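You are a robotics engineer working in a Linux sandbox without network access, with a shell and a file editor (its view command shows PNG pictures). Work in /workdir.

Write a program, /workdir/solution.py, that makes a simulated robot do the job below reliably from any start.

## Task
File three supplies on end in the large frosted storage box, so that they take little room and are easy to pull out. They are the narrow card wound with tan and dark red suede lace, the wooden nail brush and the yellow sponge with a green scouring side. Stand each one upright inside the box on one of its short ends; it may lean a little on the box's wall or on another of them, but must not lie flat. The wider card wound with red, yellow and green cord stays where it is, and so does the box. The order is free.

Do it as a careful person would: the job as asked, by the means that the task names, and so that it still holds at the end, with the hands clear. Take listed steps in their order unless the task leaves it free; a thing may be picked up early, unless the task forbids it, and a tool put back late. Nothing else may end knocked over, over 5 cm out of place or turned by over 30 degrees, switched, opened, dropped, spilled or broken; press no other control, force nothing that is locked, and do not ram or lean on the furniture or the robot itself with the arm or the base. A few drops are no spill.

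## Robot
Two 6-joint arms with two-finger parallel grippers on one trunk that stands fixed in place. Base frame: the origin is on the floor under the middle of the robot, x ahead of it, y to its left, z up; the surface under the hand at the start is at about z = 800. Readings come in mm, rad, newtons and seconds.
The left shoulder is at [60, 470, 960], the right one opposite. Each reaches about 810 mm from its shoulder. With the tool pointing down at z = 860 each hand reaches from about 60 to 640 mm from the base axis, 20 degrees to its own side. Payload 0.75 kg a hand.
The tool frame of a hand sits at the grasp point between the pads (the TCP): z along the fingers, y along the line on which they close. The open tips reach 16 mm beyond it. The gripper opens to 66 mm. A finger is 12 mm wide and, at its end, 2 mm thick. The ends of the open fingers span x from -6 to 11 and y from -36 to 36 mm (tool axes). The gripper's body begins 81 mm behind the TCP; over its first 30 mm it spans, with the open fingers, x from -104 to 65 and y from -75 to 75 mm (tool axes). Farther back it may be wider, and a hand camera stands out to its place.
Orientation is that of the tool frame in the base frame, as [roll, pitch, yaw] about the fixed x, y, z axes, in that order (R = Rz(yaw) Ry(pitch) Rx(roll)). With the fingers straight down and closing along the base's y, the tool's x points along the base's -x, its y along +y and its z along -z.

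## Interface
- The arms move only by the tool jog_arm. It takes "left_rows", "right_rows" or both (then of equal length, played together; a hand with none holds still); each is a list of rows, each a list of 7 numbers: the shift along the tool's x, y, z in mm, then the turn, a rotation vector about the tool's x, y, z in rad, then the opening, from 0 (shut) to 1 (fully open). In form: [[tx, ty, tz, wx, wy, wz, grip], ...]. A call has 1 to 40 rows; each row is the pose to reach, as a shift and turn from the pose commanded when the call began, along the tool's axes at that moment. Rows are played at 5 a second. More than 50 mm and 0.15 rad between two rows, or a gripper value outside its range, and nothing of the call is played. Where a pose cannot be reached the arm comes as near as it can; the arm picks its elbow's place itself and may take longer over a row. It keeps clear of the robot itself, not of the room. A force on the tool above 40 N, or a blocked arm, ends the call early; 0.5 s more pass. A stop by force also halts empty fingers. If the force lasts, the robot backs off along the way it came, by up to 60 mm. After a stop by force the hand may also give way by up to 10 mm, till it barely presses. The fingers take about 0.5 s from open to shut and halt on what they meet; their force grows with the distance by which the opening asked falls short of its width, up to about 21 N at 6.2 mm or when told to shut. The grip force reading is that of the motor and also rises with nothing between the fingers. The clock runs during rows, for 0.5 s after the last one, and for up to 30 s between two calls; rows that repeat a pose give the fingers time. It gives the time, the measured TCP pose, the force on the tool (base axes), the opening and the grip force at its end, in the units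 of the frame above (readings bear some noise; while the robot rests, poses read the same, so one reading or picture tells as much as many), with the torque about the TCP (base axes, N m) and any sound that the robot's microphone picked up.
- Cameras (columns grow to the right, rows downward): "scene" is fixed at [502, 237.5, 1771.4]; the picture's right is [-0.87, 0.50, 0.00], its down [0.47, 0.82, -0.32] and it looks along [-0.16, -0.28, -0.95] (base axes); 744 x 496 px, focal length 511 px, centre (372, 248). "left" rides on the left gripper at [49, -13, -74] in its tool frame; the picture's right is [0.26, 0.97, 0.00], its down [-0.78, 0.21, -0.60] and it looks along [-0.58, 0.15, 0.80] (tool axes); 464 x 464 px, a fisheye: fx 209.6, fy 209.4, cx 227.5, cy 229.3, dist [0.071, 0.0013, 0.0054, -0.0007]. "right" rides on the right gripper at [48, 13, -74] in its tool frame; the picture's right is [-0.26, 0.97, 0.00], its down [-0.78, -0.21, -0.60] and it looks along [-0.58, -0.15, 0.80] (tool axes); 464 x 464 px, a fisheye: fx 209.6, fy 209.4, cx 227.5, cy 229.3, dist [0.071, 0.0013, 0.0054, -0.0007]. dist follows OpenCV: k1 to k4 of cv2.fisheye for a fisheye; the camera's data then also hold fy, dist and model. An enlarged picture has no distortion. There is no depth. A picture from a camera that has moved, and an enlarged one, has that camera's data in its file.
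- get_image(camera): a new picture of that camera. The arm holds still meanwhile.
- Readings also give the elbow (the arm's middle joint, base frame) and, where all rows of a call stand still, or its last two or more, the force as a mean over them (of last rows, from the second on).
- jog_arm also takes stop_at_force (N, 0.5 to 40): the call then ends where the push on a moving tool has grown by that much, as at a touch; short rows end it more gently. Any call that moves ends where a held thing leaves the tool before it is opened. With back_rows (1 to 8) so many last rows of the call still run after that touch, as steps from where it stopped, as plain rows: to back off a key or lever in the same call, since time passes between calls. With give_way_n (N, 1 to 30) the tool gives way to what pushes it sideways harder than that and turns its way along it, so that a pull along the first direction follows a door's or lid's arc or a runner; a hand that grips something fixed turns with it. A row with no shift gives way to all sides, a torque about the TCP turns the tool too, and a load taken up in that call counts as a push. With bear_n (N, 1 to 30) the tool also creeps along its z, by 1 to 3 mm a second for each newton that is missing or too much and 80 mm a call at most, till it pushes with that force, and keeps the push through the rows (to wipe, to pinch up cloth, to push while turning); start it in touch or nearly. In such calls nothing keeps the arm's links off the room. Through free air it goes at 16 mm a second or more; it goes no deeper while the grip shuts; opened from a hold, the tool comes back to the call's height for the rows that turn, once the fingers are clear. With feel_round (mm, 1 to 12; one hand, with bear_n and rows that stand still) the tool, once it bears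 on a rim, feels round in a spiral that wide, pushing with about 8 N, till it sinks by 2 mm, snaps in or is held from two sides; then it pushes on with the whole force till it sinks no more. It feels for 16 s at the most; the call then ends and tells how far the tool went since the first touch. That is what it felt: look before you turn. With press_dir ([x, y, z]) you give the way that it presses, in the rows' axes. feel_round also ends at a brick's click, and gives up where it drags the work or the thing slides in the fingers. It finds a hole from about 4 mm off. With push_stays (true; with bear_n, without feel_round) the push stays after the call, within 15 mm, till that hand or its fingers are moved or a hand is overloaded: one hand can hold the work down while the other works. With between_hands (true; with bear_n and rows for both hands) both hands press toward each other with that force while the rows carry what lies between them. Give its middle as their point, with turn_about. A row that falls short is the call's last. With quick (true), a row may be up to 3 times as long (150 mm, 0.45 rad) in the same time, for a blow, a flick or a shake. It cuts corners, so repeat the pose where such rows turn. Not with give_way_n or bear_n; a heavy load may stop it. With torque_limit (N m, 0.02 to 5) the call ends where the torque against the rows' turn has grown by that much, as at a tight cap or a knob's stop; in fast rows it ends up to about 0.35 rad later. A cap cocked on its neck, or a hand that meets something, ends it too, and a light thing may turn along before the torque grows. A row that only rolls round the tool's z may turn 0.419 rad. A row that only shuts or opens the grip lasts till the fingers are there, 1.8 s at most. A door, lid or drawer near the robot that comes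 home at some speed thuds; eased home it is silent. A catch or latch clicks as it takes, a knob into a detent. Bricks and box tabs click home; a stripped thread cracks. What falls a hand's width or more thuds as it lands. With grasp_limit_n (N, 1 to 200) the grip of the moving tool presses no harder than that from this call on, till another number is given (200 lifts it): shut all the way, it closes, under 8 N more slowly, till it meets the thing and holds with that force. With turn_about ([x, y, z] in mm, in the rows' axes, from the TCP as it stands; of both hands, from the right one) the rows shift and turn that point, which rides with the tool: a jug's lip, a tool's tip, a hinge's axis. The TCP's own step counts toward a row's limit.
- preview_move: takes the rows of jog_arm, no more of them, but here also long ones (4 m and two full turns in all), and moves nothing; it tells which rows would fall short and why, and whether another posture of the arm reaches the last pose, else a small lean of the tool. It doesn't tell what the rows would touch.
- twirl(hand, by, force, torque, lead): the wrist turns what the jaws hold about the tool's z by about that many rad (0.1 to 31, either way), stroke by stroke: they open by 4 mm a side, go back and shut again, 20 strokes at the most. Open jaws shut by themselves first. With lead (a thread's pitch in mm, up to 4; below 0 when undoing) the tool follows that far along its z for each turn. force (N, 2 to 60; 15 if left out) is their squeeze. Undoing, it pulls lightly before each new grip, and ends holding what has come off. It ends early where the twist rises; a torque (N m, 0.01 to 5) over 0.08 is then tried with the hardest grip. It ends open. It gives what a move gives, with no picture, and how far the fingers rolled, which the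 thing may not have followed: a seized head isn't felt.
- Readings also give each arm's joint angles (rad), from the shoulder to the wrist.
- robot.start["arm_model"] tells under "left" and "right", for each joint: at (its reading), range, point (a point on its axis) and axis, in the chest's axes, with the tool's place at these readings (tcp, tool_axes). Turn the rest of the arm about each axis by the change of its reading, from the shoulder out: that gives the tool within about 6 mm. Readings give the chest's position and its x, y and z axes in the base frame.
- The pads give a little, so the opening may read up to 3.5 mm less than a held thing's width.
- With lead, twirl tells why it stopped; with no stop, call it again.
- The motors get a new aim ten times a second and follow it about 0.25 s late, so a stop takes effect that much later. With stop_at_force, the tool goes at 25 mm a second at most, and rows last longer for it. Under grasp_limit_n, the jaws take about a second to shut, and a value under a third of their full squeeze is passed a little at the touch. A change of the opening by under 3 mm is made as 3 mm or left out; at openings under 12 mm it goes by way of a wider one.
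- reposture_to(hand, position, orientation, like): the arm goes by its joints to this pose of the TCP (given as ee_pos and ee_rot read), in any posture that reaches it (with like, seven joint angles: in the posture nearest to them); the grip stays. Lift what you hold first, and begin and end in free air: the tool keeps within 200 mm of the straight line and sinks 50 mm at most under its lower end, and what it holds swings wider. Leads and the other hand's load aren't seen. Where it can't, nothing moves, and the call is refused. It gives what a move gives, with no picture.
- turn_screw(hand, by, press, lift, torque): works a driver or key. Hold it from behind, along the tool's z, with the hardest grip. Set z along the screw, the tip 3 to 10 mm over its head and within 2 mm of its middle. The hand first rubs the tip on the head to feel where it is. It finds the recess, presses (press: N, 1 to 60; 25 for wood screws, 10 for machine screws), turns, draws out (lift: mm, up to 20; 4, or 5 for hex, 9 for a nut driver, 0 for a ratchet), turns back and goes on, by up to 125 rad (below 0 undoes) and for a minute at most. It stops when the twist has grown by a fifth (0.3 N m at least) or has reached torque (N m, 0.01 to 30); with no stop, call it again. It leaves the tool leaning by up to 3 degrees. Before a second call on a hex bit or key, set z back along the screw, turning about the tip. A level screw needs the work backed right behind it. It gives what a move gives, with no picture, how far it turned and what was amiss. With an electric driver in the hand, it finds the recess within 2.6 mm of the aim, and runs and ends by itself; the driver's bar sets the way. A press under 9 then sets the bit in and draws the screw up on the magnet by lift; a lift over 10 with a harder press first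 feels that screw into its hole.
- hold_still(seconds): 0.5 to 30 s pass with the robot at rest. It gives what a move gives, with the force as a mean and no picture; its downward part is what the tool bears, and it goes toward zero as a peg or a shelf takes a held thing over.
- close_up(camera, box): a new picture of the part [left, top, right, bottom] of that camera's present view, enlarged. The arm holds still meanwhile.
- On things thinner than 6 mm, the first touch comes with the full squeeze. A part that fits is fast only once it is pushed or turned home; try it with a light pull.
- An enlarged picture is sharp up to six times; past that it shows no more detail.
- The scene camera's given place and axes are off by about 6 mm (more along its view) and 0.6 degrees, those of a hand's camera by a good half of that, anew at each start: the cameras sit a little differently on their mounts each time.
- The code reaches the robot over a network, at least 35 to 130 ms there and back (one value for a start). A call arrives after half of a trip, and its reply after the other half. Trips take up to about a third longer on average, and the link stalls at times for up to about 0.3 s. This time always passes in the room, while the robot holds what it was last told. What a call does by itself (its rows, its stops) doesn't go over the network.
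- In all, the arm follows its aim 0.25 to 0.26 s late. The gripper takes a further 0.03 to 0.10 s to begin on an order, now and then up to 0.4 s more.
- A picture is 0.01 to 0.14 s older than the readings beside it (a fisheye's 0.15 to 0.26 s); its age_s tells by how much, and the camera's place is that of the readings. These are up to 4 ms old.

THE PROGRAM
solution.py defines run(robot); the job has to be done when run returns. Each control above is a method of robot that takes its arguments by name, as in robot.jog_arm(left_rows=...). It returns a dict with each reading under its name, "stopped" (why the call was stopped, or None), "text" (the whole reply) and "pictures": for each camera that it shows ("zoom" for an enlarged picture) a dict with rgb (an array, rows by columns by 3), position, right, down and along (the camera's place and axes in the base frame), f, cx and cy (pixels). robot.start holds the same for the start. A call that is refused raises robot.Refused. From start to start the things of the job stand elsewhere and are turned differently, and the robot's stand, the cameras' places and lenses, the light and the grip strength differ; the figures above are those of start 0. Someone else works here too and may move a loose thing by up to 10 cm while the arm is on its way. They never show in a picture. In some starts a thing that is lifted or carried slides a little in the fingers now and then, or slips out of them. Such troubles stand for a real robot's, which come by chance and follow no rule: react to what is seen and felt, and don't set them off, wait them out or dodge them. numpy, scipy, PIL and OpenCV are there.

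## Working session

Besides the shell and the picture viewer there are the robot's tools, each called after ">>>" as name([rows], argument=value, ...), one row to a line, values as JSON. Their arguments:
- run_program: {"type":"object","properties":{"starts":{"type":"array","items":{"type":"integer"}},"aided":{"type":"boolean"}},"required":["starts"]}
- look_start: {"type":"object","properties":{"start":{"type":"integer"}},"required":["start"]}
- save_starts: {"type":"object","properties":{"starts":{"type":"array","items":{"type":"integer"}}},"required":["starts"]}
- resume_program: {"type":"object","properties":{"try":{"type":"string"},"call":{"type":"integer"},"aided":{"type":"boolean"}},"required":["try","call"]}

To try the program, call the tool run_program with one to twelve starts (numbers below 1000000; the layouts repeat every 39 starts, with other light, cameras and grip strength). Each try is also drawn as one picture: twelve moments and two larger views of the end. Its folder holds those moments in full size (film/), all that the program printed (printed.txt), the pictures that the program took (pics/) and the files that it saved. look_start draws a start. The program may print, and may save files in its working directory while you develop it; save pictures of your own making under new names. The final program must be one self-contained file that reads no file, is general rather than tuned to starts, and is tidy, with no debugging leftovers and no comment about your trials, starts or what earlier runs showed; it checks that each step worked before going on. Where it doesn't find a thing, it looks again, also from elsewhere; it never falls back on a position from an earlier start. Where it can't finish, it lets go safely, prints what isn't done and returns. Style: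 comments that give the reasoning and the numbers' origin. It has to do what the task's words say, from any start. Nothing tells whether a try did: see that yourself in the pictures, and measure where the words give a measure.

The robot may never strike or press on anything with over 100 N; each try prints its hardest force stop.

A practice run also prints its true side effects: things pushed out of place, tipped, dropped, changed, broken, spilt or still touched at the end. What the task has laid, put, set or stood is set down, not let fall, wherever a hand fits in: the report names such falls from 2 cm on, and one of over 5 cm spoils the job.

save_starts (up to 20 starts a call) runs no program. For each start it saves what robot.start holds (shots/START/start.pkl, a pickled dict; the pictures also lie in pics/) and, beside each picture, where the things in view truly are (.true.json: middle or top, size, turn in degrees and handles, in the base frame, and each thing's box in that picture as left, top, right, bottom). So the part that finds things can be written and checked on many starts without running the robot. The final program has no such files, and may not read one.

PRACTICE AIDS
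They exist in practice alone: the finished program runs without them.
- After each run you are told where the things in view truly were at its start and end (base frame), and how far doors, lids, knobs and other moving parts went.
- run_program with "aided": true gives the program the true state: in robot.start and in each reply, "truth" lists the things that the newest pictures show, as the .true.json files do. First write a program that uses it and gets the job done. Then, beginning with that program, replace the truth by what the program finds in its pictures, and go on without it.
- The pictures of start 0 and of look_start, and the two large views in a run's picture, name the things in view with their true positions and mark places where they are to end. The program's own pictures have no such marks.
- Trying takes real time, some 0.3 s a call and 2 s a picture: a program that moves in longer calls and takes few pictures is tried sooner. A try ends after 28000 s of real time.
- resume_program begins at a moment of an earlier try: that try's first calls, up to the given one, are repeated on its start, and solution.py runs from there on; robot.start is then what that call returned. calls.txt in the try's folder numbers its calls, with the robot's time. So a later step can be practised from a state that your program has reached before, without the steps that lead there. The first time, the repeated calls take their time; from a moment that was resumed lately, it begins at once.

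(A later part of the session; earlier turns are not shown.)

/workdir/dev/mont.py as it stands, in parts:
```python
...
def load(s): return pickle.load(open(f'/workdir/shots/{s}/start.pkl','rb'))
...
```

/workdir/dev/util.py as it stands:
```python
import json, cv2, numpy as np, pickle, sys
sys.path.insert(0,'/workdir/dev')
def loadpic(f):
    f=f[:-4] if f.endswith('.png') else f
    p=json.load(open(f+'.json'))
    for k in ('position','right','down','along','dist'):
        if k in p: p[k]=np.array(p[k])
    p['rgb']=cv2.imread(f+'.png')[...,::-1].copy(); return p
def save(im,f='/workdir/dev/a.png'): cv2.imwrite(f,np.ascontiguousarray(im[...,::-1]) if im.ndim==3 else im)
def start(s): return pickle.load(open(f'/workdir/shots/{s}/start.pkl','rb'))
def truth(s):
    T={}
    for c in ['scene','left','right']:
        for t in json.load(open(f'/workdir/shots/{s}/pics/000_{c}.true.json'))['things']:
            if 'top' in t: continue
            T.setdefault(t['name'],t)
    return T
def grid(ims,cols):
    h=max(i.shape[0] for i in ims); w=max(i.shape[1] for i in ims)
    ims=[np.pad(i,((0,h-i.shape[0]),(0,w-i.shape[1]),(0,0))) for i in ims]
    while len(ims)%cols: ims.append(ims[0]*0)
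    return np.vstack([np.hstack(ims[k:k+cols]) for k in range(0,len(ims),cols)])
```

```bash
cd /workdir; head -62 runs/005_start0/printed.txt | cut -c1-150
```

```text
l [0, 0, 0] (0, 0, 0) e [-1.2 -0.7 -0.5] dq [4 1 0 2 4 1] q [ 606  220 1838    2 1089  602] fk [-0.4 -0.5  0.1] [0.3, -0.6, 5.9]
l [0, 0, 0] (0, 0, 0) e [-1.3 -0.1 -1.2] dq [2 3 2 2 4 1] q [ 604  222 1840    2 1089  602] fk [-0.6  0.  -0.5] [-0.3, -0.3, 4.4]
l [0, 0, -2] (0, 0, 0) e [-0.8 -0.4 -0.3] dq [ 2  1  0  2  3 -1] q [ 604  223 1841    2 1082  600] fk [-0.2 -0.2 -0. ] [1.9, -2.3, 6.2]
l [0, 0, -2] (0, 0, 0) e [-0.5 -0.7 -0.6] dq [ 2  4 -3  2  4 -1] q [ 604  229 1841    2 1077  600] fk [-0.  -0.3 -0.1] [0.9, -2.4, 6.5]
l [0, 0, -2] (0, 0, 0) e [-0.9 -0.2 -0.4] dq [ 2  2  0  2  5 -1] q [ 604  230 1847    2 1072  600] fk [-0.6 -0.1 -0.2] [-0.4, -1.7, 6.8]
l [0, 0, -2] (0, 0, 0) e [-0.7 -0.2 -0.5] dq [ 2  3 -2  2  4 -1] q [ 604  234 1848    2 1065  600] fk [-0.1 -0.6  0. ] [1.2, -1.9, 6.4]
l [0, 0, -2] (0, 0, 0) e [-0.3 -0.3 -0.2] dq [ 2  3 -3  2  4 -1] q [ 604  237 1850    2 1059  600] fk [-0.3 -0.6  0.1] [1.8, -2.8, 6.8]
l [0, 0, 2] (0, 0, 0) e [-0.4 -0.2 -2.3] dq [ 2  6  2  2 -2 -1] q [ 604  237 1852    2 1059  600] fk [-0.7 -0.4 -0.4] [-0.9, 0.5, 3.7]
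l [0, 0, 2] (0, 0, 0) e [-1.6  0.4 -4.4] dq [ 2  9  4  2 -2 -1] q [ 604  237 1852    2 1065  600] fk [-0.5 -0.3 -0.3] [-2.8, 1.6, 0.2]
l [0, 0, 2] (0, 0, 0) e [-2.1  0.8 -6.4] dq [ 2 12  7  2 -5 -1] q [ 604  237 1852    2 1068  600] fk [-0.5 -0.3 -0.2] [-3.2, 1.7, -0.5]
l [0, 0, 2] (0, 0, 0) e [-2.9  1.3 -8.5] dq [ 2 16 10  2 -7 -1] q [ 604  237 1852    2 1072  600] fk [-0.4 -0.4 -0.1] [-1.8, 1.7, -2.4]
l [0, 0, 2] (0, 0, 0) e [ -3.7   1.9 -10.4] dq [ 2 19 11  2 -6 -1] q [ 604  237 1850    2 1079  600] fk [-0.2 -0.6  0.3] [-6.0, 3.2, -5.4]
l [0, 0, 2] (0, 0, 0) e [ -4.5   2.5 -12.3] dq [ 2 21 15  2 -7 -1] q [ 604  237 1850    2 1084  600] fk [-0.2 -0.6  0.2] [-3.4, 2.5, -6.1]
l [0, 0, 2] (0, 0, 0) e [ -5.1   2.7 -13.5] dq [ 2 24 16  2 -6 -1] q [ 604  237 1848    2 1091  600] fk [-0.2 -0.4 -0. ] [-3.9, 2.3, -6.8]
l [0, 0, 2] (0, 0, 0) e [ -5.    2.5 -14.4] dq [ 2 27 14  2 -6 -1] q [ 604  237 1843    2 1098  600] fk [ 0.  -0.4  0.2] [-2.9, 1.8, -6.3]
l [2, 0, 0] (0, 0, 0) e [ -5.5   2.1 -12.6] dq [ 3 22 16  2 -5  1] q [ 602  237 1838    2 1101  599] fk [-0.1 -0.  -0.3] [-4.4, 1.1, -7.0]
l [2, 0, 0] (0, 0, 0) e [ -5.4   2.2 -11.4] dq [ 3 18 18  0 -7  0] q [ 599  237 1833    0 1101  595] fk [ 0.   0.2 -0.2] [-7.2, 4.4, -5.6]
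l [2, 0, 0] (0, 0, 0) e [-4.3  1.7 -8.9] dq [ 4 13 14  0 -5  0] q [ 597  237 1822    0 1105  592] fk [-0.2 -0.4  0.2] [-8.8, 5.4, -3.4]
l [2, 0, 0] (0, 0, 0) e [-4.6  0.9 -6.7] dq [ 5  8 14  0 -5  0] q [ 595  237 1815    0 1108  590] fk [ 0.   0.1 -0.2] [-9.5, 5.0, -3.6]
l [-2, 0, 0] (0, 0, 0) e [-2.5  0.9 -6.6] dq [ 2 13  5  0 -2 -2] q [ 595  237 1813    0 1108  590] fk [ 0.5 -0.3  0.2] [-3.6, 1.2, -1.0]
l [-2, 0, 0] (0, 0, 0) e [-0.8  1.1 -6.9] dq [-1 18  0  0  0 -5] q [ 595  237 1815    0 1108  590] fk [ 0.2 -0.1  0. ] [6.4, -4.4, 3.1]
l [-2, 0, 0] (0, 0, 0) e [-0.3  2.  -8.2] dq [-4 23 -2  1  2 -8] q [ 595  237 1820    2 1108  590] fk [ 0.1 -0.4 -0. ] [9.0, -5.0, 1.5]
l [-2, 0, 0] (0, 0, 0) e [ -0.6   1.7 -10.1] dq [-3 27 -3  1  4 -8] q [ 599  236 1827    2 1107  593] fk [-0.2 -0.2  0.5] [10.6, -5.3, -0.1]
l [-2, 0, 0] (0, 0, 0) e [ -1.4   2.7 -12.4] dq [-5 31  2  2  2 -9] q [ 600  236 1838    2 1103  595] fk [-0.1  0.2 -0.1] [13.1, -7.8, -1.3]
l [0, 2, 0] (0, 0, 0) e [ -2.5   1.2 -13.6] dq [ 1 34  0  2  1 -5] q [ 602  236 1841    2 1101  595] fk [ 0.1 -0.6  0.3] [12.4, -8.8, -0.5]
l [0, 2, 0] (0, 0, 0) e [ -2.4   0.4 -12.9] dq [ 3 34 -1  2  3  0] q [ 599  232 1845    2 1101  595] fk [-0.3 -0.2  0.1] [12.7, -9.9, -1.5]
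l [0, 2, 0] (0, 0, 0) e [ -3.2  -0.1 -13.4] dq [ 5 35  0  0  4  1] q [ 597  230 1850    0 1101  592] fk [-0.2  0.1  0.1] [12.9, -9.7, -1.3]
l [0, -2, 0] (0, 0, 0) e [ -3.2   2.  -13.4] dq [ 1 32  4  2  2 -3] q [ 597  230 1850    2 1100  592] fk [-0.2 -0.4  0.1] [9.0, -6.2, -2.3]
l [0, -2, 0] (0, 0, 0) e [ -3.4   3.6 -13.3] dq [-2 28  9  2  0 -8] q [ 599  230 1850    2 1100  592] fk [-0.4 -0.6  0. ] [3.4, -1.5, -3.7]
l [0, -2, 0] (0, 0, 0) e [ -3.9   4.3 -13.2] dq [-3 25 14  2 -1 -9] q [ 602  230 1850    2 1100  595] fk [-0.6 -0.3 -0.1] [-1.1, 1.9, -5.0]
l [0, -2, 0] (0, 0, 0) e [ -3.4   3.9 -11.5] dq [-3 22 12  2 -3 -6] q [ 606  230 1843    2 1100  602] fk [ 0.  -0.5  0. ] [-4.9, 3.9, -5.7]
l [0, 0, -30] (0, 0, 0) e [0.1 0.7 0.3] dq [-2  0 -1  2  6 -6] q [ 607  257 1873    2 1018  602] fk [-0.5  0.2 -0.1] [1.7, -1.0, 5.5]
l [0, 0, 0] (0, 0, 0) e [-0.2  0.9 -0.4] dq [-2  1 -1  2  4 -6] q [ 607  258 1873    2 1016  602] fk [ 0.  -0.1  0.2] [2.4, -0.1, 6.4]
l [0, 0, 30] (0, 0, 0) e [ -4.5   3.9 -17.4] dq [-2 36 14  2 -7 -6] q [ 607  244 1845    2 1096  602] fk [ 0.2 -0.3  0. ] [0.1, 0.1, -9.1]
l [0, 0, 0] (0, 0, 0) e [ -4.3   3.6 -16.9] dq [-2 35 12  2 -5 -6] q [ 607  243 1843    2 1098  602] fk [ 0.3 -0.2  0.4] [1.5, 0.1, -8.9]
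l [0, 0, 0] [0, 0, 0.3] e [ -4.3   3.7 -16.4] dq [-2 35 12 -1 -2 -7] q [ 607  243 1843    0 1101  901] fk [ 0.   0.3 -0.1] [2.3, -0.1, -6.4]
l [0, 0, 0] [0, 0, -0.3] e [ -4.2   3.4 -15.9] dq [-2 35 10  2 -2  6] q [ 607  243 1841    2 1101  614] fk [ 0.3 -0.1 -0.1] [2.2, -0.5, -6.6]
l [0, 0, 0] [0.3, 0, 0] e [-2.2  2.6 -4. ] dq [-6  0 13  9 -7 -3] q [ 717  328 1696 -220 1332  796] fk [ 0.2 -0.   0.5] [-11.2, 9.5, -0.6]
l [0, 0, 0] [-0.3, 0, 0] e [ -2.4   1.2 -13.7] dq [ 5 35  0 -7  4  6] q [ 614  243 1831   -7 1107  614] fk [-0.3 -0.1  0.3] [12.0, -8.9, -1.7]
r [0, 0, 0] (0, 0, 0) e [ -0.1   1.4 -16.3] dq [ 3 42 -3 -1  7  4] q [ 703  255 1491    0 1442  703] fk [-0.1 -0.3 -0.3] [15.8, 12.7, 2.6]
r [0, 0, 0] (0, 0, 0) e [ -0.2   1.  -16.2] dq [ 3 40 -2 -1  7  4] q [ 703  253 1492    0 1442  703] fk [-0.2 -0.1  0.2] [13.2, 11.7, 1.5]
r [0, 0, -2] (0, 0, 0) e [  0.    1.2 -15.2] dq [ 3 39 -3 -1  8  4] q [ 703  253 1496    0 1436  703] fk [-0.3 -0.1 -0. ] [14.4, 13.6, 4.6]
r [0, 0, -2] (0, 0, 0) e [ -0.4   0.7 -15.2] dq [ 3 38 -2 -1  7  4] q [ 703  253 1503    0 1429  703] fk [-0.2  0.1 -0.1] [14.6, 13.3, 3.7]
r [0, 0, -2] (0, 0, 0) e [  0.    0.7 -14. ] dq [ 3 35 -4 -1  6  4] q [ 703  251 1506    0 1422  703] fk [-0.1  0.5  0.6] [13.2, 12.9, 4.1]
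r [0, 0, -2] (0, 0, 0) e [ -0.1   0.9 -13.1] dq [ 2 34 -5  0  8  4] q [ 702  251 1511    0 1417  703] fk [ 0.  -0.2  0.3] [12.4, 12.2, 4.5]
r [0, 0, -2] (0, 0, 0) e [  0.    0.8 -12.4] dq [ 2 33 -6  0  9  4] q [ 702  251 1515    0 1412  703] fk [-0.1 -0.1  0.4] [11.9, 11.4, 4.7]
r [0, 0, 2] (0, 0, 0) e [ -0.1   0.7 -14.4] dq [ 2 34  0 -1  2  4] q [ 702  251 1515    0 1412  703] fk [ 0.  -0.   0.4] [7.2, 7.1, -0.1]
r [0, 0, 2] (0, 0, 0) e [ -0.4   0.4 -16.3] dq [ 2 35  5 -1 -2  4] q [ 702  251 1515    0 1414  703] fk [0.  0.  0.3] [2.1, 2.4, -4.5]
r [0, 0, 2] (0, 0, 0) e [ -1.2  -0.4 -17.8] dq [ 2 36 10 -1 -3  4] q [ 702  251 1515    0 1419  703] fk [ 0.1  0.2 -0.2] [1.1, 1.5, -7.6]
r [0, 0, 2] (0, 0, 0) e [ -1.2  -0.7 -18.7] dq [ 2 36 12 -1  0  4] q [ 702  250 1511    0 1428  703] fk [-0.5 -0.   0.4] [-3.1, -2.7, -10.1]
r [0, 0, 2] (0, 0, 0) e [ -1.7  -0.8 -19.6] dq [ 2 37 14 -1 -2  4] q [ 702  250 1508    0 1433  703] fk [-0.2 -0.1  0.2] [-2.0, -1.8, -9.2]
r [0, 0, 2] (0, 0, 0) e [ -1.8  -0.8 -20.1] dq [ 2 38 16 -1 -3  4] q [ 702  250 1504    0 1438  703] fk [-0.1 -0.1 -0.1] [-3.2, -1.2, -9.0]
r [0, 0, 2] (0, 0, 0) e [ -1.6  -0.8 -20.2] dq [ 2 38 14 -1 -3  4] q [ 702  250 1497    0 1445  703] fk [-0.   0.2  0. ] [-1.9, -1.6, -9.8]
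r [0, 0, 2] (0, 0, 0) e [ -1.3  -0.8 -20.5] dq [ 2 39 15 -1 -2  4] q [ 702  250 1492    0 1452  703] fk [-0.4  0.1 -0.2] [-1.7, -0.1, -10.1]
r [2, 0, 0] (0, 0, 0) e [ -1.9   0.1 -17.8] dq [ 5 34 14 -1 -2  6] q [ 702  250 1484    0 1454  702] fk [-0.6  0.2 -0.6] [-5.1, -3.0, -9.1]
r [2, 0, 0] (0, 0, 0) e [ -2.7  -0.1 -16.7] dq [ 4 27 17 -1 -4  7] q [ 698  248 1480    0 1454  700] fk [-0.  -0.3  0.3] [-6.5, -3.3, -7.3]
r [2, 0, 0] (0, 0, 0) e [ -2.7   0.1 -13.6] dq [ 5 22 15 -1 -3  6] q [ 696  248 1470    0 1457  696] fk [-0.1  0.1  0.1] [-8.0, -5.1, -7.9]
r [2, 0, 0] (0, 0, 0) e [ -2.9  -0.4 -12.2] dq [ 5 16 18  0 -4  6] q [ 693  248 1466    0 1459  693] fk [-0.6 -0.  -0.1] [-9.5, -6.6, -7.5]
r [-2, 0, 0] (0, 0, 0) e [ -0.7  -0.4 -11.9] dq [ 2 22  8  0 -1  3] q [ 693  248 1464    0 1459  693] fk [-0.4  0.3  0.2] [-3.8, -2.5, -6.2]
r [-2, 0, 0] (0, 0, 0) e [  1.3  -0.4 -11.8] dq [-1 27  1 -1  1  0] q [ 693  248 1464    0 1459  693] fk [-0.4  0.3  0.1] [4.7, 2.5, 0.0]
r [-2, 0, 0] (0, 0, 0) e [  2.3   0.1 -12.3] dq [-2 33 -5 -1  3 -1] q [ 695  248 1466    0 1459  695] fk [-0.3  0.1  0. ] [13.0, 9.7, 4.0]
r [-2, 0, 0] (0, 0, 0) e [  1.7  -0.7 -15.3] dq [-4 37  0 -1  5 -1] q [ 696  248 1477    0 1459  698] fk [-0.1 -0.5 -0.2] [16.3, 12.4, 4.5]
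```

```bash
cd /workdir/dev; cat > mot.py <<'E'
import numpy as np, cv2, pickle
from scipy.spatial.transform import Rotation

def unit(v):
    v=np.asarray(v,float); return v/np.linalg.norm(v)
def rot(v): return cv2.Rodrigues(np.asarray(v,float))[0]
def rotvec(R): return Rotation.from_matrix(R).as_rotvec()
def pose(R=np.eye(3),p=(0,0,0)):
    T=np.eye(4); T[:3,:3]=R; T[:3,3]=p; return T
def shift(x=0,y=0,z=0): return pose(p=(x,y,z))
def inv(T): return pose(T[:3,:3].T,-T[:3,:3].T@T[:3,3])
def apply(T,P): return np.asarray(P,float)@T[:3,:3].T+T[:3,3]
def frame(p,z,x):
    z=unit(z); x=np.asarray(x,float); x=unit(x-z*(x@z)); return pose(np.column_stack([x,np.cross(z,x),z]),p)
UP=np.array([0,0,1.]); DOWN=-UP
JOINTS=[0,1,3,4,5,6]
BAND=np.array([4,17,9,7,5.5,6])*1e-3
SAG=np.array([0,19,6,0,0,0])*1e-3
class Arm:
    def __init__(s,robot,side,start=None):
        start=start or robot.start
        m=start['arm_model'][side]; s.side=side; s.robot=robot
        C=np.array(start['chest axes']).T; c=np.array(start['chest position'])
        s.q0=np.array(m['at'])[JOINTS]; s.lim=np.array(m['range'])[JOINTS]
        s.pt=(np.array(m['point'])[JOINTS])@C.T+c; s.ax=np.array([unit(C@a) for a in np.array(m['axis'])[JOINTS]])
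        s.T0=pose(Rotation.from_matrix(C@np.array(m['tool_axes']).T).as_matrix(),C@np.array(m['tcp'])+c)
        s.read(robot.start); s.grip=min(1.,s.width/66+0.01); s.mid=SAG.copy(); s.cmd=s.q-SAG
    def read(s,r):
        h=s.side; s.reply=r
        s.T=pose(Rotation.from_euler('xyz',r[h+'_ee_rot']).as_matrix(),r[h+'_ee_pos'])
        s.q=np.array(r[h+'_joint angles'])[JOINTS]; s.width=r[h+'_width']; s.force=np.array(r[h+'_force']); s.gf=r[h+'_gripper_force']
    def fk(s,q,jac=False):
        T=np.eye(4); P=[];A=[]
        for i in range(6):
            P.append(T[:3,:3]@s.pt[i]+T[:3,3]); A.append(T[:3,:3]@s.ax[i])
            R=rot(s.ax[i]*(q[i]-s.q0[i])); T=T@pose(R,s.pt[i]-R@s.pt[i])
        T=T@s.T0
        if not jac: return T
        P=np.array(P);A=np.array(A)
        return T,np.vstack([np.cross(A,T[:3,3]-P).T,A.T*200])
    def ik(s,T,q=None):
        q=np.array(s.q if q is None else q,float)
        for _ in range(60):
            F,Jm=s.fk(q,True)
            e=np.r_[T[:3,3]-F[:3,3],200*rotvec(T[:3,:3]@F[:3,:3].T)]
            if np.linalg.norm(e)<0.05: break
            d=np.linalg.solve(Jm.T@Jm+25*np.eye(6),Jm.T@e)
            q=q+d*min(1,0.4/np.abs(d).max())
        return q,np.linalg.norm(e)
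    def solve(s,T):
        sh=s.pt[1]; w=T[:3,3]-200*T[:3,2]-sh
        az=np.arctan2(w[1],w[0])*s.ax[0][2]
        q,e=s.ik(T,[az,0.2,1.5,0,1.2,0])
        q[5]=(q[5]+np.pi)%(2*np.pi)-np.pi
        return q,e
    def margin(s,q): return min((q-s.lim[:,0]).min(),(s.lim[:,1]-q).min())
    def follow(s,qs,hold=0,**kw):
        cmds=[]; prev=s.q; lag=s.q-s.cmd
        for q in qs:
            mv=np.abs(q-prev)>0.0012
            lag=np.where(mv,s.mid-BAND*np.sign(q-prev),lag); prev=np.where(mv,q,prev)
            cmds.append(prev-lag)
        cmds+=[cmds[-1]]*hold; begin=s.q; path=[begin]+list(qs)
        while cmds:
            part,cmds=cmds[:40],cmds[40:]; B=inv(s.fk(s.cmd)); rows=[]
            for c in part:
                D=B@s.fk(c); rows.append([*map(float,D[:3,3]),*map(float,rotvec(D[:3,:3])),float(s.grip)])
            s.read(s.robot.jog_arm(**{s.side+'_rows':rows},**kw)); s.cmd=part[-1]
            if s.reply['stopped']:
                print('STOPPED',s.reply['stopped']); s.cmd=s.q-s.mid; return False
        # joints that kept one way at the end rest at the edge of their band
        back=path[max(0,len(path)-4)]; way=np.sign(path[-1]-path[-2])
        sure=(np.abs(path[-1]-back)>0.006)&(np.sign(path[-1]-back)==way)&(np.abs(s.q-begin)>0.003)
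        s.mid=np.where(sure,s.q-s.cmd+BAND*way,np.clip(s.mid,s.q-s.cmd-BAND,s.q-s.cmd+BAND))
        return True
    def line(s,T,step=25,turn=0.09,**kw):
        A=s.T; w=rotvec(A[:3,:3].T@T[:3,:3]); d=T[:3,3]-A[:3,3]
        n=max(1,int(np.ceil(max(np.linalg.norm(d)/step,np.linalg.norm(w)/turn))))
        fix=s.fk(s.q)@inv(A); q=s.q; qs=[]
        for k in range(1,n+1):
            q,e=s.ik(fix@pose(A[:3,:3]@rot(w*k/n),A[:3,3]+d*k/n),q); qs.append(q)
        return s.follow(qs,**kw)
    def swing(s,q1,step=25,turn=0.09,**kw):
        q0=s.q; fine=[s.fk(q0+(q1-q0)*k/30) for k in range(31)]
        n=30*max(max(np.linalg.norm(B[:3,3]-A[:3,3])/step,np.linalg.norm(rotvec(A[:3,:3].T@B[:3,:3]))/turn) for A,B in zip(fine,fine[1:]))
        n=max(1,int(np.ceil(n)))
        return s.follow([q0+(q1-q0)*k/n for k in range(1,n+1)],**kw)
    def go(s,T,**kw):
        q,e=s.solve(T)
        if e>1 or s.margin(q)<0: print('!! unreachable',s.side,np.round(q,2),e)
        q=np.clip(q,s.lim[:,0]+0.02,s.lim[:,1]-0.02)
        return s.swing(q,**kw)
    def err(s,T,tag=''):
        A=s.T; print(f'  {s.side[0]} {tag} err',np.round(A[:3,3]-T[:3,3],1),np.round(np.degrees(rotvec(A[:3,:3]@T[:3,:3].T)),1),'mid',np.round(s.mid*1000).astype(int),'F',s.force,'w',s.width,s.gf)
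    def setgrip(s,g,n=1,**kw):
        s.grip=g; s.read(s.robot.jog_arm(**{s.side+'_rows':[[0,0,0,0,0,0,float(g)]]*n},**kw))
def project(pic,P):
    P=np.asarray(P,float); d=P-pic['position']
    x,y,z=d@pic['right'],d@pic['down'],d@pic['along']
    if pic.get('model')=='fisheye':
        r=np.hypot(x,y)+1e-9; t=np.arctan2(r,z); k=pic['dist']; t2=t*t
        td=t*(1+t2*(k[0]+t2*(k[1]+t2*(k[2]+t2*k[3]))))
        return np.stack([pic['cx']+pic['f']*td*x/r,pic['cy']+pic['fy']*td*y/r],-1)
    return np.stack([pic['cx']+pic['f']*x/z,pic['cy']+pic.get('fy',pic['f'])*y/z],-1)
def true_pose(tr,name):
    key={'card':'suede lace card','brush':'nail brush','sponge':'sponge','box':'frosted storage box'}[name]
    for t in tr:
        if t['name']==key and 'centre' in t: break
    else: return None
    if name=='sponge':
        c=np.array(t['corners']); e1=c[1]-c[0]+c[2]-c[3]; e2=c[2]-c[1]+c[3]-c[0]
        e=e1 if np.linalg.norm(e1[:2])>np.linalg.norm(e2[:2]) else e2; a=np.arctan2(e[1],e[0])
    else: a=np.radians(t['yaw']+(93 if name=='card' else 0))
    return pose(rot([0,0,a]),[*t['centre'][:2],800])
E
cat > e3.py <<'E'
def run(robot):
    L,R=Arm(robot,'left'),Arm(robot,'right'); log=[]
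    def snap(tag,arm=None,cam=None):
        r=robot.get_image(camera=cam or arm.side)
        log.append(dict(tag=tag,pic=r['pictures'][cam or arm.side],T=None if arm is None else arm.T.copy(),q=None if arm is None else arm.q.copy(),truth=r['truth'],width=None if arm is None else arm.width)); return r
    for a,sg in ((L,1),(R,-1)):
        T=a.T.copy(); T[2,3]=max(T[2,3],1040); a.line(T)
        T=frame([290,sg*640,1060],DOWN,[-0.8,-sg*0.6,0]); a.go(T); a.err(T,'park')
    tr=snap('scene',cam='scene')['truth']; sc=log[-1]['pic']
    O={n:true_pose(tr,n) for n in ('card','brush','sponge','box')}
    for n in O:
        u,v=project(sc,O[n][:3,3]+[0,0,50 if n=='box' else 20]); h=sc['f']/(sc['position'][2]-850)*(200 if n=='box' else 80)
        r=robot.close_up(camera='scene',box=[int(max(0,u-h)),int(max(0,v-h)),int(min(744,u+h)),int(min(496,v+h))])
        log.append(dict(tag='zoom_'+n,pic=r['pictures']['zoom'],truth=tr))
    for n,top in (('card',24),('brush',34),('sponge',32)):
        c=[O[n]@pose(rot([0,0,a])) for a in ((0,) if n=='card' else (0,np.pi))]
        G=[frame(apply(o,[0,0,top+16]),DOWN,o[:3,0]) for o in c]
        G=min(G,key=lambda g:abs(L.solve(g)[0][5]-1))
        T=shift(z=130)@G; L.go(T); L.err(T,n); snap('high_'+n,L)
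        T=shift(z=60)@G; L.line(T,hold=1); L.err(T,n); snap('mid_'+n,L)
        T=shift(z=20)@G; L.line(T,step=10,hold=1); L.err(T,n); 
        L.line(T,hold=1); L.err(T,n); snap('low_'+n,L)
        L.line(shift(z=130)@G)
    L.go(frame([290,640,1060],DOWN,[-0.8,-0.6,0]))
    B=O['box']
    if B[1,0]<0: B=B@pose(rot([0,0,np.pi]))
    for k,(p,x) in enumerate((([0,0,260],[0,1,0]),([-60,-50,230],[-1,0,0]),([-30,50,230],[0,1,0]))):
        T=frame(apply(B,p),DOWN,B[:3,:3]@x); R.go(T,hold=1); R.err(T,'box'); snap(f'box{k}',R)
    pickle.dump(dict(log=log,O=O),open('log.pkl','wb'))
E
cat mot.py e3.py > ../solution.py
```

```text
(no output)
```

>>> run_program(starts=[0,4], aided=true)

```text
start 0: the program crashed; ended at 13 s after 8 calls; force stops 0; side effects: none; picture: runs/006_start0/film.png
truly, at the start (base frame, mm): suede lace card middle [365.0, 87.0, 812.0], turned 13.0 degrees; frosted storage box top [412.0, -172.0, 803.0], turned 95.0 degrees; nail brush middle [451.0, 150.0, 817.0], turned -100.0 degrees; sponge middle [451.0, 285.0, 816.0]; frosted storage box middle [412.0, -172.0, 852.0], turned 95.0 degrees; polishing cloth middle [618.0, 60.0, 813.0], its own corners [[680.0, 45.0, 811.0], [662.0, 106.0, 815.0], [549.0, 93.0, 811.0], [571.0, 11.0, 811.0]], 46% lying open; rouge cloth middle [624.0, 65.0, 813.0], its own corners [[689.0, 52.0, 813.0], [670.0, 106.0, 813.0], [561.0, 77.0, 814.0], [575.0, 22.0, 813.0]], 100% lying open; clear cord bag middle [701.0, -52.0, 822.0]
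truly, at the end (base frame, mm): suede lace card middle [365.0, 87.0, 812.0], turned 13.0 degrees; frosted storage box top [412.0, -172.0, 803.0], turned 95.0 degrees; nail brush middle [451.0, 150.0, 817.0], turned -100.0 degrees; sponge middle [451.0, 285.0, 816.0]; spray bottle middle [565.0, 775.0, 935.0], turned -90.0 degrees; hammer middle [575.0, -550.0, 816.0], turned -90.0 degrees; silver display tray middle [595.0, 635.0, 804.0], turned -86.0 degrees; ring dish middle [590.0, 500.0, 808.0], turned -90.0 degrees; pliers middle [591.0, -823.0, 808.0], turned 0.0 degrees; measuring jug middle [610.0, 900.0, 872.0], turned 0.0 degrees
  l park err [-2.1  0.4  1.3] [ 0.8  0.1 -0. ] mid [ 2 10 11  0 -2  1] F [11.2  6.8  5.5] w 65.9 0.1
  r park err [-0.5 -0.8  2.5] [-0.7 -0.1  0.3] mid [ 2 13  4  0  1 -4] F [12.7 -7.9  7.1] w 65.9 0.1
Traceback (most recent call last):
  File "solution.py", line 126, in run
    u,v=project(sc,O[n][:3,3]+[0,0,50 if n=='box' else 20]); h=sc['f']/(sc['position'][2]-850)*(200 if n=='box' else 80)
                   ~~~~^^^^^^
TypeError: 'NoneType' object is not subscriptable

start 4: the program crashed; ended at 9 s after 8 calls; force stops 0; side effects: none; picture: runs/006_start4/film.png
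truly, at the start (base frame, mm): suede lace card middle [401.0, 58.0, 812.0], turned 89.0 degrees; frosted storage box top [319.0, -186.0, 803.0], turned -113.0 degrees; nail brush middle [262.0, 263.0, 817.0], turned -112.0 degrees; sponge middle [408.0, 195.0, 816.0]; coil winder crank middle [653.0, -420.0, 903.0], turned to 0.0 degrees (shut 0.0, open 360.0); hammer middle [525.0, -550.0, 816.0], turned -90.0 degrees; frosted storage box middle [319.0, -186.0, 852.0], turned -113.0 degrees; polishing cloth middle [568.0, 60.0, 813.0], its own corners [[630.0, 45.0, 811.0], [612.0, 106.0, 815.0], [499.0, 93.0, 811.0], [521.0, 11.0, 811.0]], 46% lying open; copper wire reel middle [684.0, -370.0, 848.0], turned to 0.0 degrees (shut 0.0, open 360.0); rouge cloth middle [574.0, 65.0, 813.0], its own corners [[639.0, 52.0, 813.0], [620.0, 106.0, 813.0], [511.0, 77.0, 814.0], [525.0, 22.0, 813.0]], 100% lying open; punch guide middle [685.0, -595.0, 836.0], turned to -0.0 degrees (shut 0.0, open 100.0); stamping jig middle [680.0, -595.0, 821.0], turned -90.0 degrees; ring dish middle [540.0, 500.0, 808.0], turned -90.0 degrees; gold chain spool middle [674.0, 149.0, 834.0], turned -90.0 degrees; hole press lever middle [731.0, -717.0, 983.0], turned to -0.0 degrees (shut 0.0, open 123.0); silver chain spool middle [681.0, 68.0, 829.0], turned -90.0 degrees
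truly, at the end (base frame, mm): suede lace card middle [401.0, 58.0, 812.0], turned 89.0 degrees; frosted storage box top [319.0, -186.0, 803.0], turned -113.0 degrees; nail brush middle [262.0, 263.0, 817.0], turned -112.0 degrees; sponge middle [408.0, 195.0, 816.0]; spray bottle trigger middle [515.0, 812.0, 1025.0], turned to -0.0 degrees (shut 0.0, open 20.0); spray bottle middle [515.0, 775.0, 935.0], turned -90.0 degrees; hammer middle [525.0, -550.0, 816.0], turned -90.0 degrees; silver display tray middle [545.0, 635.0, 804.0], turned -86.0 degrees; copper ring middle [522.0, 495.0, 807.0], turned -90.0 degrees; silver ring middle [548.0, 518.0, 807.0], turned -90.0 degrees; ring dish middle [540.0, 500.0, 808.0], turned -90.0 degrees; pliers middle [541.0, -823.0, 808.0], turned 0.0 degrees; gold ring middle [556.0, 486.0, 807.0], turned -90.0 degrees; hole press ram middle [670.0, -750.0, 921.0], slid to 0.0 (shut 0.0, open 28.0); measuring jug middle [560.0, 900.0, 872.0], turned 0.0 degrees
truly, parts that move: coil winder crank turns from 0 (shut) to 360 (open) degrees: 0 at the start, 0 to 0 on the way, 0 at the end; copper wire reel turns from 0 (shut) to 360 (open) degrees: 0 at the start, 0 to 0 on the way, 0 at the end; punch guide turns from 0 (shut) to 100 (open) degrees: -0 at the start, -0 to -0 on the way, -0 at the end; hole press lever turns from 0 (shut) to 123 (open) degrees: -0 at the start, -0 to -0 on the way, -0 at the end; spray bottle trigger turns from 0 (shut) to 20 (open) degrees: -0 at the start, -0 to -0 on the way, -0 at the end; hole press ram slides from 0 (shut) to 28 (open) mm: 0 at the start, 0 to 0 on the way, 0 at the end
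  l park err [-3.6 -0.6  3.3] [ 1.1 -0.2 -0.3] mid [ 3  3 15  0  0 -1] F [10.6  6.9  4.4] w 66.0 0.0
  r park err [ 0.6  2.5 -0.3] [-0.3  0.1 -0.1] mid [12 14  7  0  1  4] F [10.4 -7.8  2.4] w 66.0 0.0
Traceback (most recent call last):
  File "solution.py", line 126, in run
    u,v=project(sc,O[n][:3,3]+[0,0,50 if n=='box' else 20]); h=sc['f']/(sc['position'][2]-850)*(200 if n=='box' else 80)
                   ~~~~^^^^^^
TypeError: 'NoneType' object is not subscriptable
```

```bash
cd /workdir/dev; sed -i "s/tr=snap('scene',cam='scene')\['truth'\]; sc/tr=snap('scene',cam='scene')['truth']+robot.start['truth']; sc/" e3.py
sed -i "s/^def run(robot):/def run(robot):\n    import sys; sys.stdout=open('out.txt','w',buffering=1)/" e3.py
cat mot.py e3.py > ../solution.py
```

```text
(no output)
```

>>> run_program(starts=[0,4,1,6,9,23], aided=true)

```text
start 0: the program ran to its end; ended at 65 s after 40 calls; force stops 0; side effects: none; picture: runs/007_start0/film.png
truly, at the start (base frame, mm): suede lace card middle [365.0, 87.0, 812.0], turned 13.0 degrees; frosted storage box top [412.0, -172.0, 803.0], turned 95.0 degrees; nail brush middle [451.0, 150.0, 817.0], turned -100.0 degrees; sponge middle [451.0, 285.0, 816.0]; frosted storage box middle [412.0, -172.0, 852.0], turned 95.0 degrees; polishing cloth middle [618.0, 60.0, 813.0], its own corners [[680.0, 45.0, 811.0], [662.0, 106.0, 815.0], [549.0, 93.0, 811.0], [571.0, 11.0, 811.0]], 46% lying open; rouge cloth middle [624.0, 65.0, 813.0], its own corners [[689.0, 52.0, 813.0], [670.0, 106.0, 813.0], [561.0, 77.0, 814.0], [575.0, 22.0, 813.0]], 100% lying open; clear cord bag middle [701.0, -52.0, 822.0]
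truly, at the end (base frame, mm): suede lace card middle [365.0, 87.0, 812.0], turned 13.0 degrees; frosted storage box top [412.0, -172.0, 803.0], turned 95.0 degrees; nail brush middle [451.0, 150.0, 817.0], turned -100.0 degrees; sponge middle [451.0, 285.0, 816.0]; frosted storage box middle [412.0, -172.0, 852.0], turned 95.0 degrees; spray bottle middle [565.0, 775.0, 935.0], turned -90.0 degrees; silver display tray middle [595.0, 635.0, 804.0], turned -86.0 degrees; copper ring middle [572.0, 495.0, 807.0], turned -90.0 degrees; silver ring middle [598.0, 518.0, 807.0], turned -90.0 degrees; ring dish middle [590.0, 500.0, 808.0], turned -90.0 degrees; clear cord bag middle [701.0, -52.0, 822.0]; coil winder crank middle [703.0, -420.0, 903.0], turned to 0.0 degrees (shut 0.0, open 360.0); polishing cloth middle [618.0, 60.0, 813.0], its own corners [[680.0, 45.0, 811.0], [662.0, 106.0, 815.0], [549.0, 93.0, 811.0], [571.0, 11.0, 811.0]], 46% lying open; gold ring middle [606.0, 486.0, 807.0], turned -90.0 degrees; rouge cloth middle [624.0, 65.0, 813.0], its own corners [[689.0, 52.0, 813.0], [670.0, 106.0, 813.0], [561.0, 77.0, 814.0], [575.0, 22.0, 813.0]], 100% lying open
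truly, parts that move: punch case lid turns from 0 (shut) to 105 (open) degrees: -0 at the start, -0 to -0 on the way, -0 at the end; coil winder crank turns from 0 (shut) to 360 (open) degrees: 0 at the start, 0 to 0 on the way, 0 at the end; copper wire reel turns from 0 (shut) to 360 (open) degrees: 0 at the start, 0 to 0 on the way, 0 at the end

start 4: the program ran to its end; ended at 61 s after 40 calls; force stops 0; side effects: none; picture: runs/007_start4/film.png
truly, at the start (base frame, mm): suede lace card middle [401.0, 58.0, 812.0], turned 89.0 degrees; frosted storage box top [319.0, -186.0, 803.0], turned -113.0 degrees; nail brush middle [262.0, 263.0, 817.0], turned -112.0 degrees; sponge middle [408.0, 195.0, 816.0]; coil winder crank middle [653.0, -420.0, 903.0], turned to 0.0 degrees (shut 0.0, open 360.0); hammer middle [525.0, -550.0, 816.0], turned -90.0 degrees; frosted storage box middle [319.0, -186.0, 852.0], turned -113.0 degrees; polishing cloth middle [568.0, 60.0, 813.0], its own corners [[630.0, 45.0, 811.0], [612.0, 106.0, 815.0], [499.0, 93.0, 811.0], [521.0, 11.0, 811.0]], 46% lying open; copper wire reel middle [684.0, -370.0, 848.0], turned to 0.0 degrees (shut 0.0, open 360.0); rouge cloth middle [574.0, 65.0, 813.0], its own corners [[639.0, 52.0, 813.0], [620.0, 106.0, 813.0], [511.0, 77.0, 814.0], [525.0, 22.0, 813.0]], 100% lying open; punch guide middle [685.0, -595.0, 836.0], turned to -0.0 degrees (shut 0.0, open 100.0); stamping jig middle [680.0, -595.0, 821.0], turned -90.0 degrees; ring dish middle [540.0, 500.0, 808.0], turned -90.0 degrees; gold chain spool middle [674.0, 149.0, 834.0], turned -90.0 degrees; hole press lever middle [731.0, -717.0, 983.0], turned to -0.0 degrees (shut 0.0, open 123.0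); silver chain spool middle [681.0, 68.0, 829.0], turned -90.0 degrees
truly, at the end (base frame, mm): suede lace card middle [401.0, 58.0, 812.0], turned 89.0 degrees; frosted storage box top [319.0, -186.0, 803.0], turned -113.0 degrees; nail brush middle [262.0, 263.0, 817.0], turned -112.0 degrees; sponge middle [408.0, 195.0, 816.0]; frosted storage box middle [319.0, -186.0, 852.0], turned -113.0 degrees; silver display tray middle [545.0, 635.0, 804.0], turned -86.0 degrees; copper ring middle [522.0, 495.0, 807.0], turned -90.0 degrees; silver ring middle [548.0, 518.0, 807.0], turned -90.0 degrees; ring dish middle [540.0, 500.0, 808.0], turned -90.0 degrees; gold ring middle [556.0, 486.0, 807.0], turned -90.0 degrees
truly, parts that move: coil winder crank turns from 0 (shut) to 360 (open) degrees: 0 at the start, 0 to 0 on the way, 0 at the end; copper wire reel turns from 0 (shut) to 360 (open) degrees: 0 at the start, 0 to 0 on the way, 0 at the end; punch guide turns from 0 (shut) to 100 (open) degrees: -0 at the start, -0 to -0 on the way, -0 at the end; hole press lever turns from 0 (shut) to 123 (open) degrees: -0 at the start, -0 to -0 on the way, -0 at the end; spray bottle trigger turns from 0 (shut) to 20 (open) degrees: -0 at the start, -0 to -0 on the way, -0 at the end; punch case lid turns from 0 (shut) to 105 (open) degrees: -0 at the start, -0 to -0 on the way, -0 at the end

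start 1: the program ran to its end; ended at 70 s after 41 calls; force stops 0; side effects: none; picture: runs/007_start1/film.png
truly, at the start (base frame, mm): suede lace card middle [298.0, 152.0, 812.0], turned -98.0 degrees; frosted storage box top [349.0, -171.0, 803.0], turned 71.0 degrees; nail brush middle [319.0, 228.0, 817.0], turned -7.0 degrees; sponge middle [383.0, 393.0, 816.0]; frosted storage box middle [349.0, -171.0, 852.0], turned 71.0 degrees; copper ring middle [572.0, 545.0, 807.0], turned -90.0 degrees; polishing cloth middle [618.0, 110.0, 813.0], its own corners [[680.0, 95.0, 811.0], [662.0, 156.0, 815.0], [549.0, 143.0, 811.0], [571.0, 61.0, 811.0]], 46% lying open; ring dish middle [590.0, 550.0, 808.0], turned -90.0 degrees; gold ring middle [606.0, 536.0, 807.0], turned -90.0 degrees; rouge cloth middle [624.0, 115.0, 813.0], its own corners [[689.0, 102.0, 813.0], [670.0, 156.0, 813.0], [561.0, 127.0, 814.0], [575.0, 72.0, 813.0]], 100% lying open; silver ring middle [598.0, 568.0, 807.0], turned -90.0 degrees; clear cord bag middle [701.0, -2.0, 822.0]
truly, at the end (base frame, mm): suede lace card middle [298.0, 152.0, 812.0], turned -98.0 degrees; frosted storage box top [349.0, -171.0, 803.0], turned 71.0 degrees; nail brush middle [319.0, 228.0, 817.0], turned -7.0 degrees; sponge middle [383.0, 393.0, 816.0]; frosted storage box middle [349.0, -171.0, 852.0], turned 71.0 degrees; spray bottle trigger middle [565.0, 862.0, 1025.0], turned to -0.0 degrees (shut 0.0, open 20.0); spray bottle middle [565.0, 825.0, 935.0], turned -90.0 degrees; copper ring middle [572.0, 545.0, 807.0], turned -90.0 degrees; silver display tray middle [595.0, 685.0, 804.0], turned -86.0 degrees; ring dish middle [590.0, 550.0, 808.0], turned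 -90.0 degrees; silver ring middle [598.0, 568.0, 807.0], turned -90.0 degrees; gold ring middle [606.0, 536.0, 807.0], turned -90.0 degrees
truly, parts that move: hole press ram slides from 0 (shut) to 28 (open) mm: 0 at the start, 0 to 0 on the way, 0 at the end; ultrasonic cleaner start key slides from 0 (shut) to 2 (open) mm: -0 at the start, -0 to -0 on the way, -0 at the end; spray bottle trigger turns from 0 (shut) to 20 (open) degrees: -0 at the start, -0 to -0 on the way, -0 at the end; coil winder crank turns from 0 (shut) to 360 (open) degrees: 0 at the start, 0 to 0 on the way, 0 at the end; copper wire reel turns from 0 (shut) to 360 (open) degrees: 0 at the start, 0 to 0 on the way, 0 at the end

start 6: the program ran to its end; ended at 72 s after 41 calls; force stops 0; side effects: none; picture: runs/007_start6/film.png
truly, at the start (base frame, mm): suede lace card middle [417.0, 35.0, 812.0], turned -112.0 degrees; frosted storage box top [438.0, -237.0, 803.0], turned -99.0 degrees; nail brush middle [345.0, 253.0, 817.0], turned -52.0 degrees; sponge middle [476.0, 198.0, 816.0]; frosted storage box middle [438.0, -237.0, 852.0], turned -99.0 degrees; polishing cloth middle [668.0, 60.0, 813.0], its own corners [[730.0, 45.0, 811.0], [712.0, 106.0, 815.0], [599.0, 93.0, 811.0], [621.0, 11.0, 811.0]], 46% lying open; rouge cloth middle [674.0, 65.0, 813.0], its own corners [[739.0, 52.0, 813.0], [720.0, 106.0, 813.0], [611.0, 77.0, 814.0], [625.0, 22.0, 813.0]], 100% lying open; clear cord bag middle [751.0, -52.0, 822.0]
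truly, at the end (base frame, mm): suede lace card middle [417.0, 35.0, 812.0], turned -112.0 degrees; frosted storage box top [438.0, -237.0, 803.0], turned -99.0 degrees; nail brush middle [342.0, 197.0, 817.0], turned -48.0 degrees; sponge middle [476.0, 198.0, 816.0]; frosted storage box middle [438.0, -237.0, 852.0], turned -99.0 degrees; spray bottle middle [615.0, 775.0, 935.0], turned -90.0 degrees; coil winder crank middle [753.0, -420.0, 903.0], turned to 0.0 degrees (shut 0.0, open 360.0); silver display tray middle [645.0, 635.0, 804.0], turned -86.0 degrees; copper ring middle [622.0, 495.0, 807.0], turned -90.0 degrees
truly, parts that move: punch case lid turns from 0 (shut) to 105 (open) degrees: -0 at the start, -0 to -0 on the way, -0 at the end; copper wire reel turns from 0 (shut) to 360 (open) degrees: 0 at the start, 0 to 0 on the way, 0 at the end; coil winder crank turns from 0 (shut) to 360 (open) degrees: 0 at the start, 0 to 0 on the way, 0 at the end

start 9: the program ran to its end; ended at 65 s after 40 calls; force stops 0; side effects: none; picture: runs/007_start9/film.png
truly, at the start (base frame, mm): suede lace card middle [373.0, 118.0, 812.0], turned 29.0 degrees; frosted storage box top [384.0, -207.0, 803.0], turned -106.0 degrees; nail brush middle [365.0, 475.0, 817.0], turned -81.0 degrees; sponge middle [520.0, 312.0, 816.0]; frosted storage box middle [384.0, -207.0, 852.0], turned -106.0 degrees; polishing cloth middle [668.0, 160.0, 813.0], its own corners [[730.0, 145.0, 811.0], [712.0, 206.0, 815.0], [599.0, 193.0, 811.0], [621.0, 111.0, 811.0]], 46% lying open; rouge cloth middle [674.0, 165.0, 813.0], its own corners [[740.0, 152.0, 813.0], [720.0, 206.0, 813.0], [611.0, 177.0, 814.0], [625.0, 122.0, 813.0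]], 100% lying open; copper ring middle [622.0, 595.0, 807.0], turned -90.0 degrees; clear cord bag middle [751.0, 48.0, 822.0]; ring dish middle [640.0, 600.0, 808.0], turned -90.0 degrees; gold ring middle [656.0, 586.0, 807.0], turned -90.0 degrees
truly, at the end (base frame, mm): suede lace card middle [373.0, 118.0, 812.0], turned 29.0 degrees; frosted storage box top [384.0, -207.0, 803.0], turned -106.0 degrees; nail brush middle [365.0, 475.0, 817.0], turned -81.0 degrees; sponge middle [520.0, 312.0, 816.0]; frosted storage box middle [384.0, -207.0, 852.0], turned -106.0 degrees; copper ring middle [622.0, 595.0, 807.0], turned -90.0 degrees; spray bottle middle [615.0, 875.0, 935.0], turned -90.0 degrees; ring dish middle [640.0, 600.0, 808.0], turned -90.0 degrees
truly, parts that move: punch case lid turns from 0 (shut) to 105 (open) degrees: -0 at the start, -0 to -0 on the way, -0 at the end; coil winder crank turns from 0 (shut) to 360 (open) degrees: 0 at the start, 0 to 0 on the way, 0 at the end; copper wire reel turns from 0 (shut) to 360 (open) degrees: 0 at the start, 0 to 0 on the way, 0 at the end

start 23: the program ran to its end; ended at 68 s after 40 calls; force stops 0; side effects: none; picture: runs/007_start23/film.png
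truly, at the start (base frame, mm): suede lace card middle [454.0, 76.0, 812.0], turned 7.0 degrees; frosted storage box top [361.0, -280.0, 803.0], turned 88.0 degrees; nail brush middle [259.0, 265.0, 817.0], turned -81.0 degrees; sponge middle [454.0, 353.0, 816.0]; frosted storage box middle [361.0, -280.0, 852.0], turned 88.0 degrees; polishing cloth middle [618.0, 60.0, 813.0], its own corners [[680.0, 45.0, 811.0], [662.0, 106.0, 815.0], [549.0, 93.0, 811.0], [571.0, 11.0, 811.0]], 46% lying open; copper ring middle [572.0, 495.0, 807.0], turned -90.0 degrees; rouge cloth middle [624.0, 65.0, 813.0], its own corners [[689.0, 52.0, 813.0], [670.0, 106.0, 813.0], [561.0, 77.0, 814.0], [575.0, 22.0, 813.0]], 100% lying open; gold ring middle [606.0, 486.0, 807.0], turned -90.0 degrees; ring dish middle [590.0, 500.0, 808.0], turned -90.0 degrees; silver ring middle [598.0, 518.0, 807.0], turned -90.0 degrees; clear cord bag middle [701.0, -52.0, 822.0]; brass bangle middle [700.0, 465.0, 808.0], turned -90.0 degrees; leather cord card middle [730.0, -35.0, 817.0], turned -90.0 degrees; gold chain spool middle [724.0, 149.0, 834.0], turned -90.0 degrees; silver chain spool middle [731.0, 68.0, 829.0], turned -90.0 degrees
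truly, at the end (base frame, mm): suede lace card middle [454.0, 76.0, 812.0], turned 7.0 degrees; frosted storage box top [361.0, -280.0, 803.0], turned 88.0 degrees; nail brush middle [259.0, 265.0, 817.0], turned -81.0 degrees; sponge middle [454.0, 353.0, 816.0]; frosted storage box middle [361.0, -280.0, 852.0], turned 88.0 degrees; spray bottle middle [565.0, 775.0, 935.0], turned -90.0 degrees; silver display tray middle [595.0, 635.0, 804.0], turned -86.0 degrees; copper ring middle [572.0, 495.0, 807.0], turned -90.0 degrees; silver ring middle [598.0, 518.0, 807.0], turned -90.0 degrees; ring dish middle [590.0, 500.0, 808.0], turned -90.0 degrees; coil winder crank middle [703.0, -420.0, 903.0], turned to 0.0 degrees (shut 0.0, open 360.0); gold ring middle [606.0, 486.0, 807.0], turned -90.0 degrees
truly, parts that move: punch case lid turns from 0 (shut) to 105 (open) degrees: -0 at the start, -0 to -0 on the way, -0 at the end; ultrasonic cleaner start key slides from 0 (shut) to 2 (open) mm: -0 at the start, -0 to -0 on the way, -0 at the end; copper wire reel turns from 0 (shut) to 360 (open) degrees: 0 at the start, 0 to 0 on the way, 0 at the end; coil winder crank turns from 0 (shut) to 360 (open) degrees: 0 at the start, 0 to 0 on the way, 0 at the end
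```

```bash
cd /workdir/dev; cat ../runs/007_start0/out.txt | cut -c1-130; grep -h '!!' ../runs/007*/out.txt; cat > t3.py <<'E'
from util import *; from mot import *
ims=[]
for s in (0,4,1,6,9,23):
    D=pickle.load(open(f'../runs/007_start{s}/log.pkl','rb'))
    for e in D['log']:
        if e['tag'] in ('low_card','mid_brush','low_sponge','box1'): ims.append(e['pic']['rgb'][:360])
save(grid(ims,4))
E
python3 t3.py
```

```text
  l park err [-2.1  0.4  1.3] [ 0.8  0.1 -0. ] mid [ 2 10 11  0 -2  1] F [11.2  6.8  5.5] w 65.9 0.1
  r park err [-0.5 -0.8  2.5] [-0.7 -0.1  0.3] mid [ 2 13  4  0  1 -4] F [12.7 -7.9  7.1] w 65.9 0.1
  l card err [ 1.  -0.4 -7. ] [0.4 0.9 0. ] mid [-2 27  4  0  0 -5] F [-12.1  14.1  -3.5] w 65.9 0.1
  l card err [-0.1  0.8 -0.9] [0.2 0.2 0.3] mid [-2 30  5 -2  4 -5] F [ 2.3 -1.9  5.2] w 65.9 0.0
  l card err [-1.1 -0.5 -0.8] [ 0.1 -0.4 -0.2] mid [-2 29  9 -2 -3 -1] F [ 4.  -1.8  5.6] w 65.9 0.0
  l card err [-1.8 -2.1  0.8] [-0.3  0.1 -0.2] mid [ 1 28  9  4 -1 -1] F [-10.5  13.5  -0.5] w 65.9 0.0
  l brush err [-0.5  0.1  3.2] [-0.3 -0.2  0.1] mid [ 2 25  8  4  1  2] F [-17.3  13.5  -6.5] w 65.9 0.1
  l brush err [ 1.4  1.8 -1.9] [ 0.4  0.  -0.1] mid [ 2 30  9  4  2  2] F [ 2.2 -2.7  5.2] w 65.9 0.0
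  l brush err [-0.6 -0.4  0.3] [-0.2  0.2  0.3] mid [ 0 32  7  4  4  2] F [ 2.8 -2.1  6. ] w 65.9 0.1
  l brush err [-0.1  0.8 -2.7] [ 0.2 -0.2 -0.4] mid [ 0 32  7  4  4  2] F [ 1.6 -1.4  3.5] w 65.9 0.1
  l sponge err [2.3 2.  1.9] [ 0.4 -0.8 -0.3] mid [ 1 27 13  4 -5 -2] F [15.5 -8.2  2.8] w 65.9 0.0
  l sponge err [-0.2  1.1  1.3] [-0.  -0.1  0.4] mid [ 1 23 14  3 -3 -2] F [ 2.5 -1.5  6.1] w 65.9 0.0
  l sponge err [-0.3 -0.7 -1.2] [0.1 0.1 0.2] mid [ 1 25 13  3 -4  3] F [-4.   2.2  3. ] w 65.9 0.1
  l sponge err [ 0.3  0.7 -1.1] [-0.1  0.1 -0.3] mid [ 1 29 13  3 -4 -6] F [10.5 -5.7 -5.4] w 65.9 0.0
  r box err [ 0.7 -0.2 -3.6] [-0.3  0.8 -0.5] mid [-2 24 -1  0  9  2] F [-17.8 -16.2 -12.5] w 65.9 0.0
  r box err [ 0.9 -0.1 -4. ] [-0.3 -0.3  0.3] mid [-1 22 17  0 -9 -2] F [-0.2  1.3  4. ] w 65.9 0.1
  r box err [-0.7  1.9  2.4] [ 0.3  0.  -0.1] mid [ 3 21 11  0 -4  3] F [16.5 12.8  5.9] w 65.9 0.1
```

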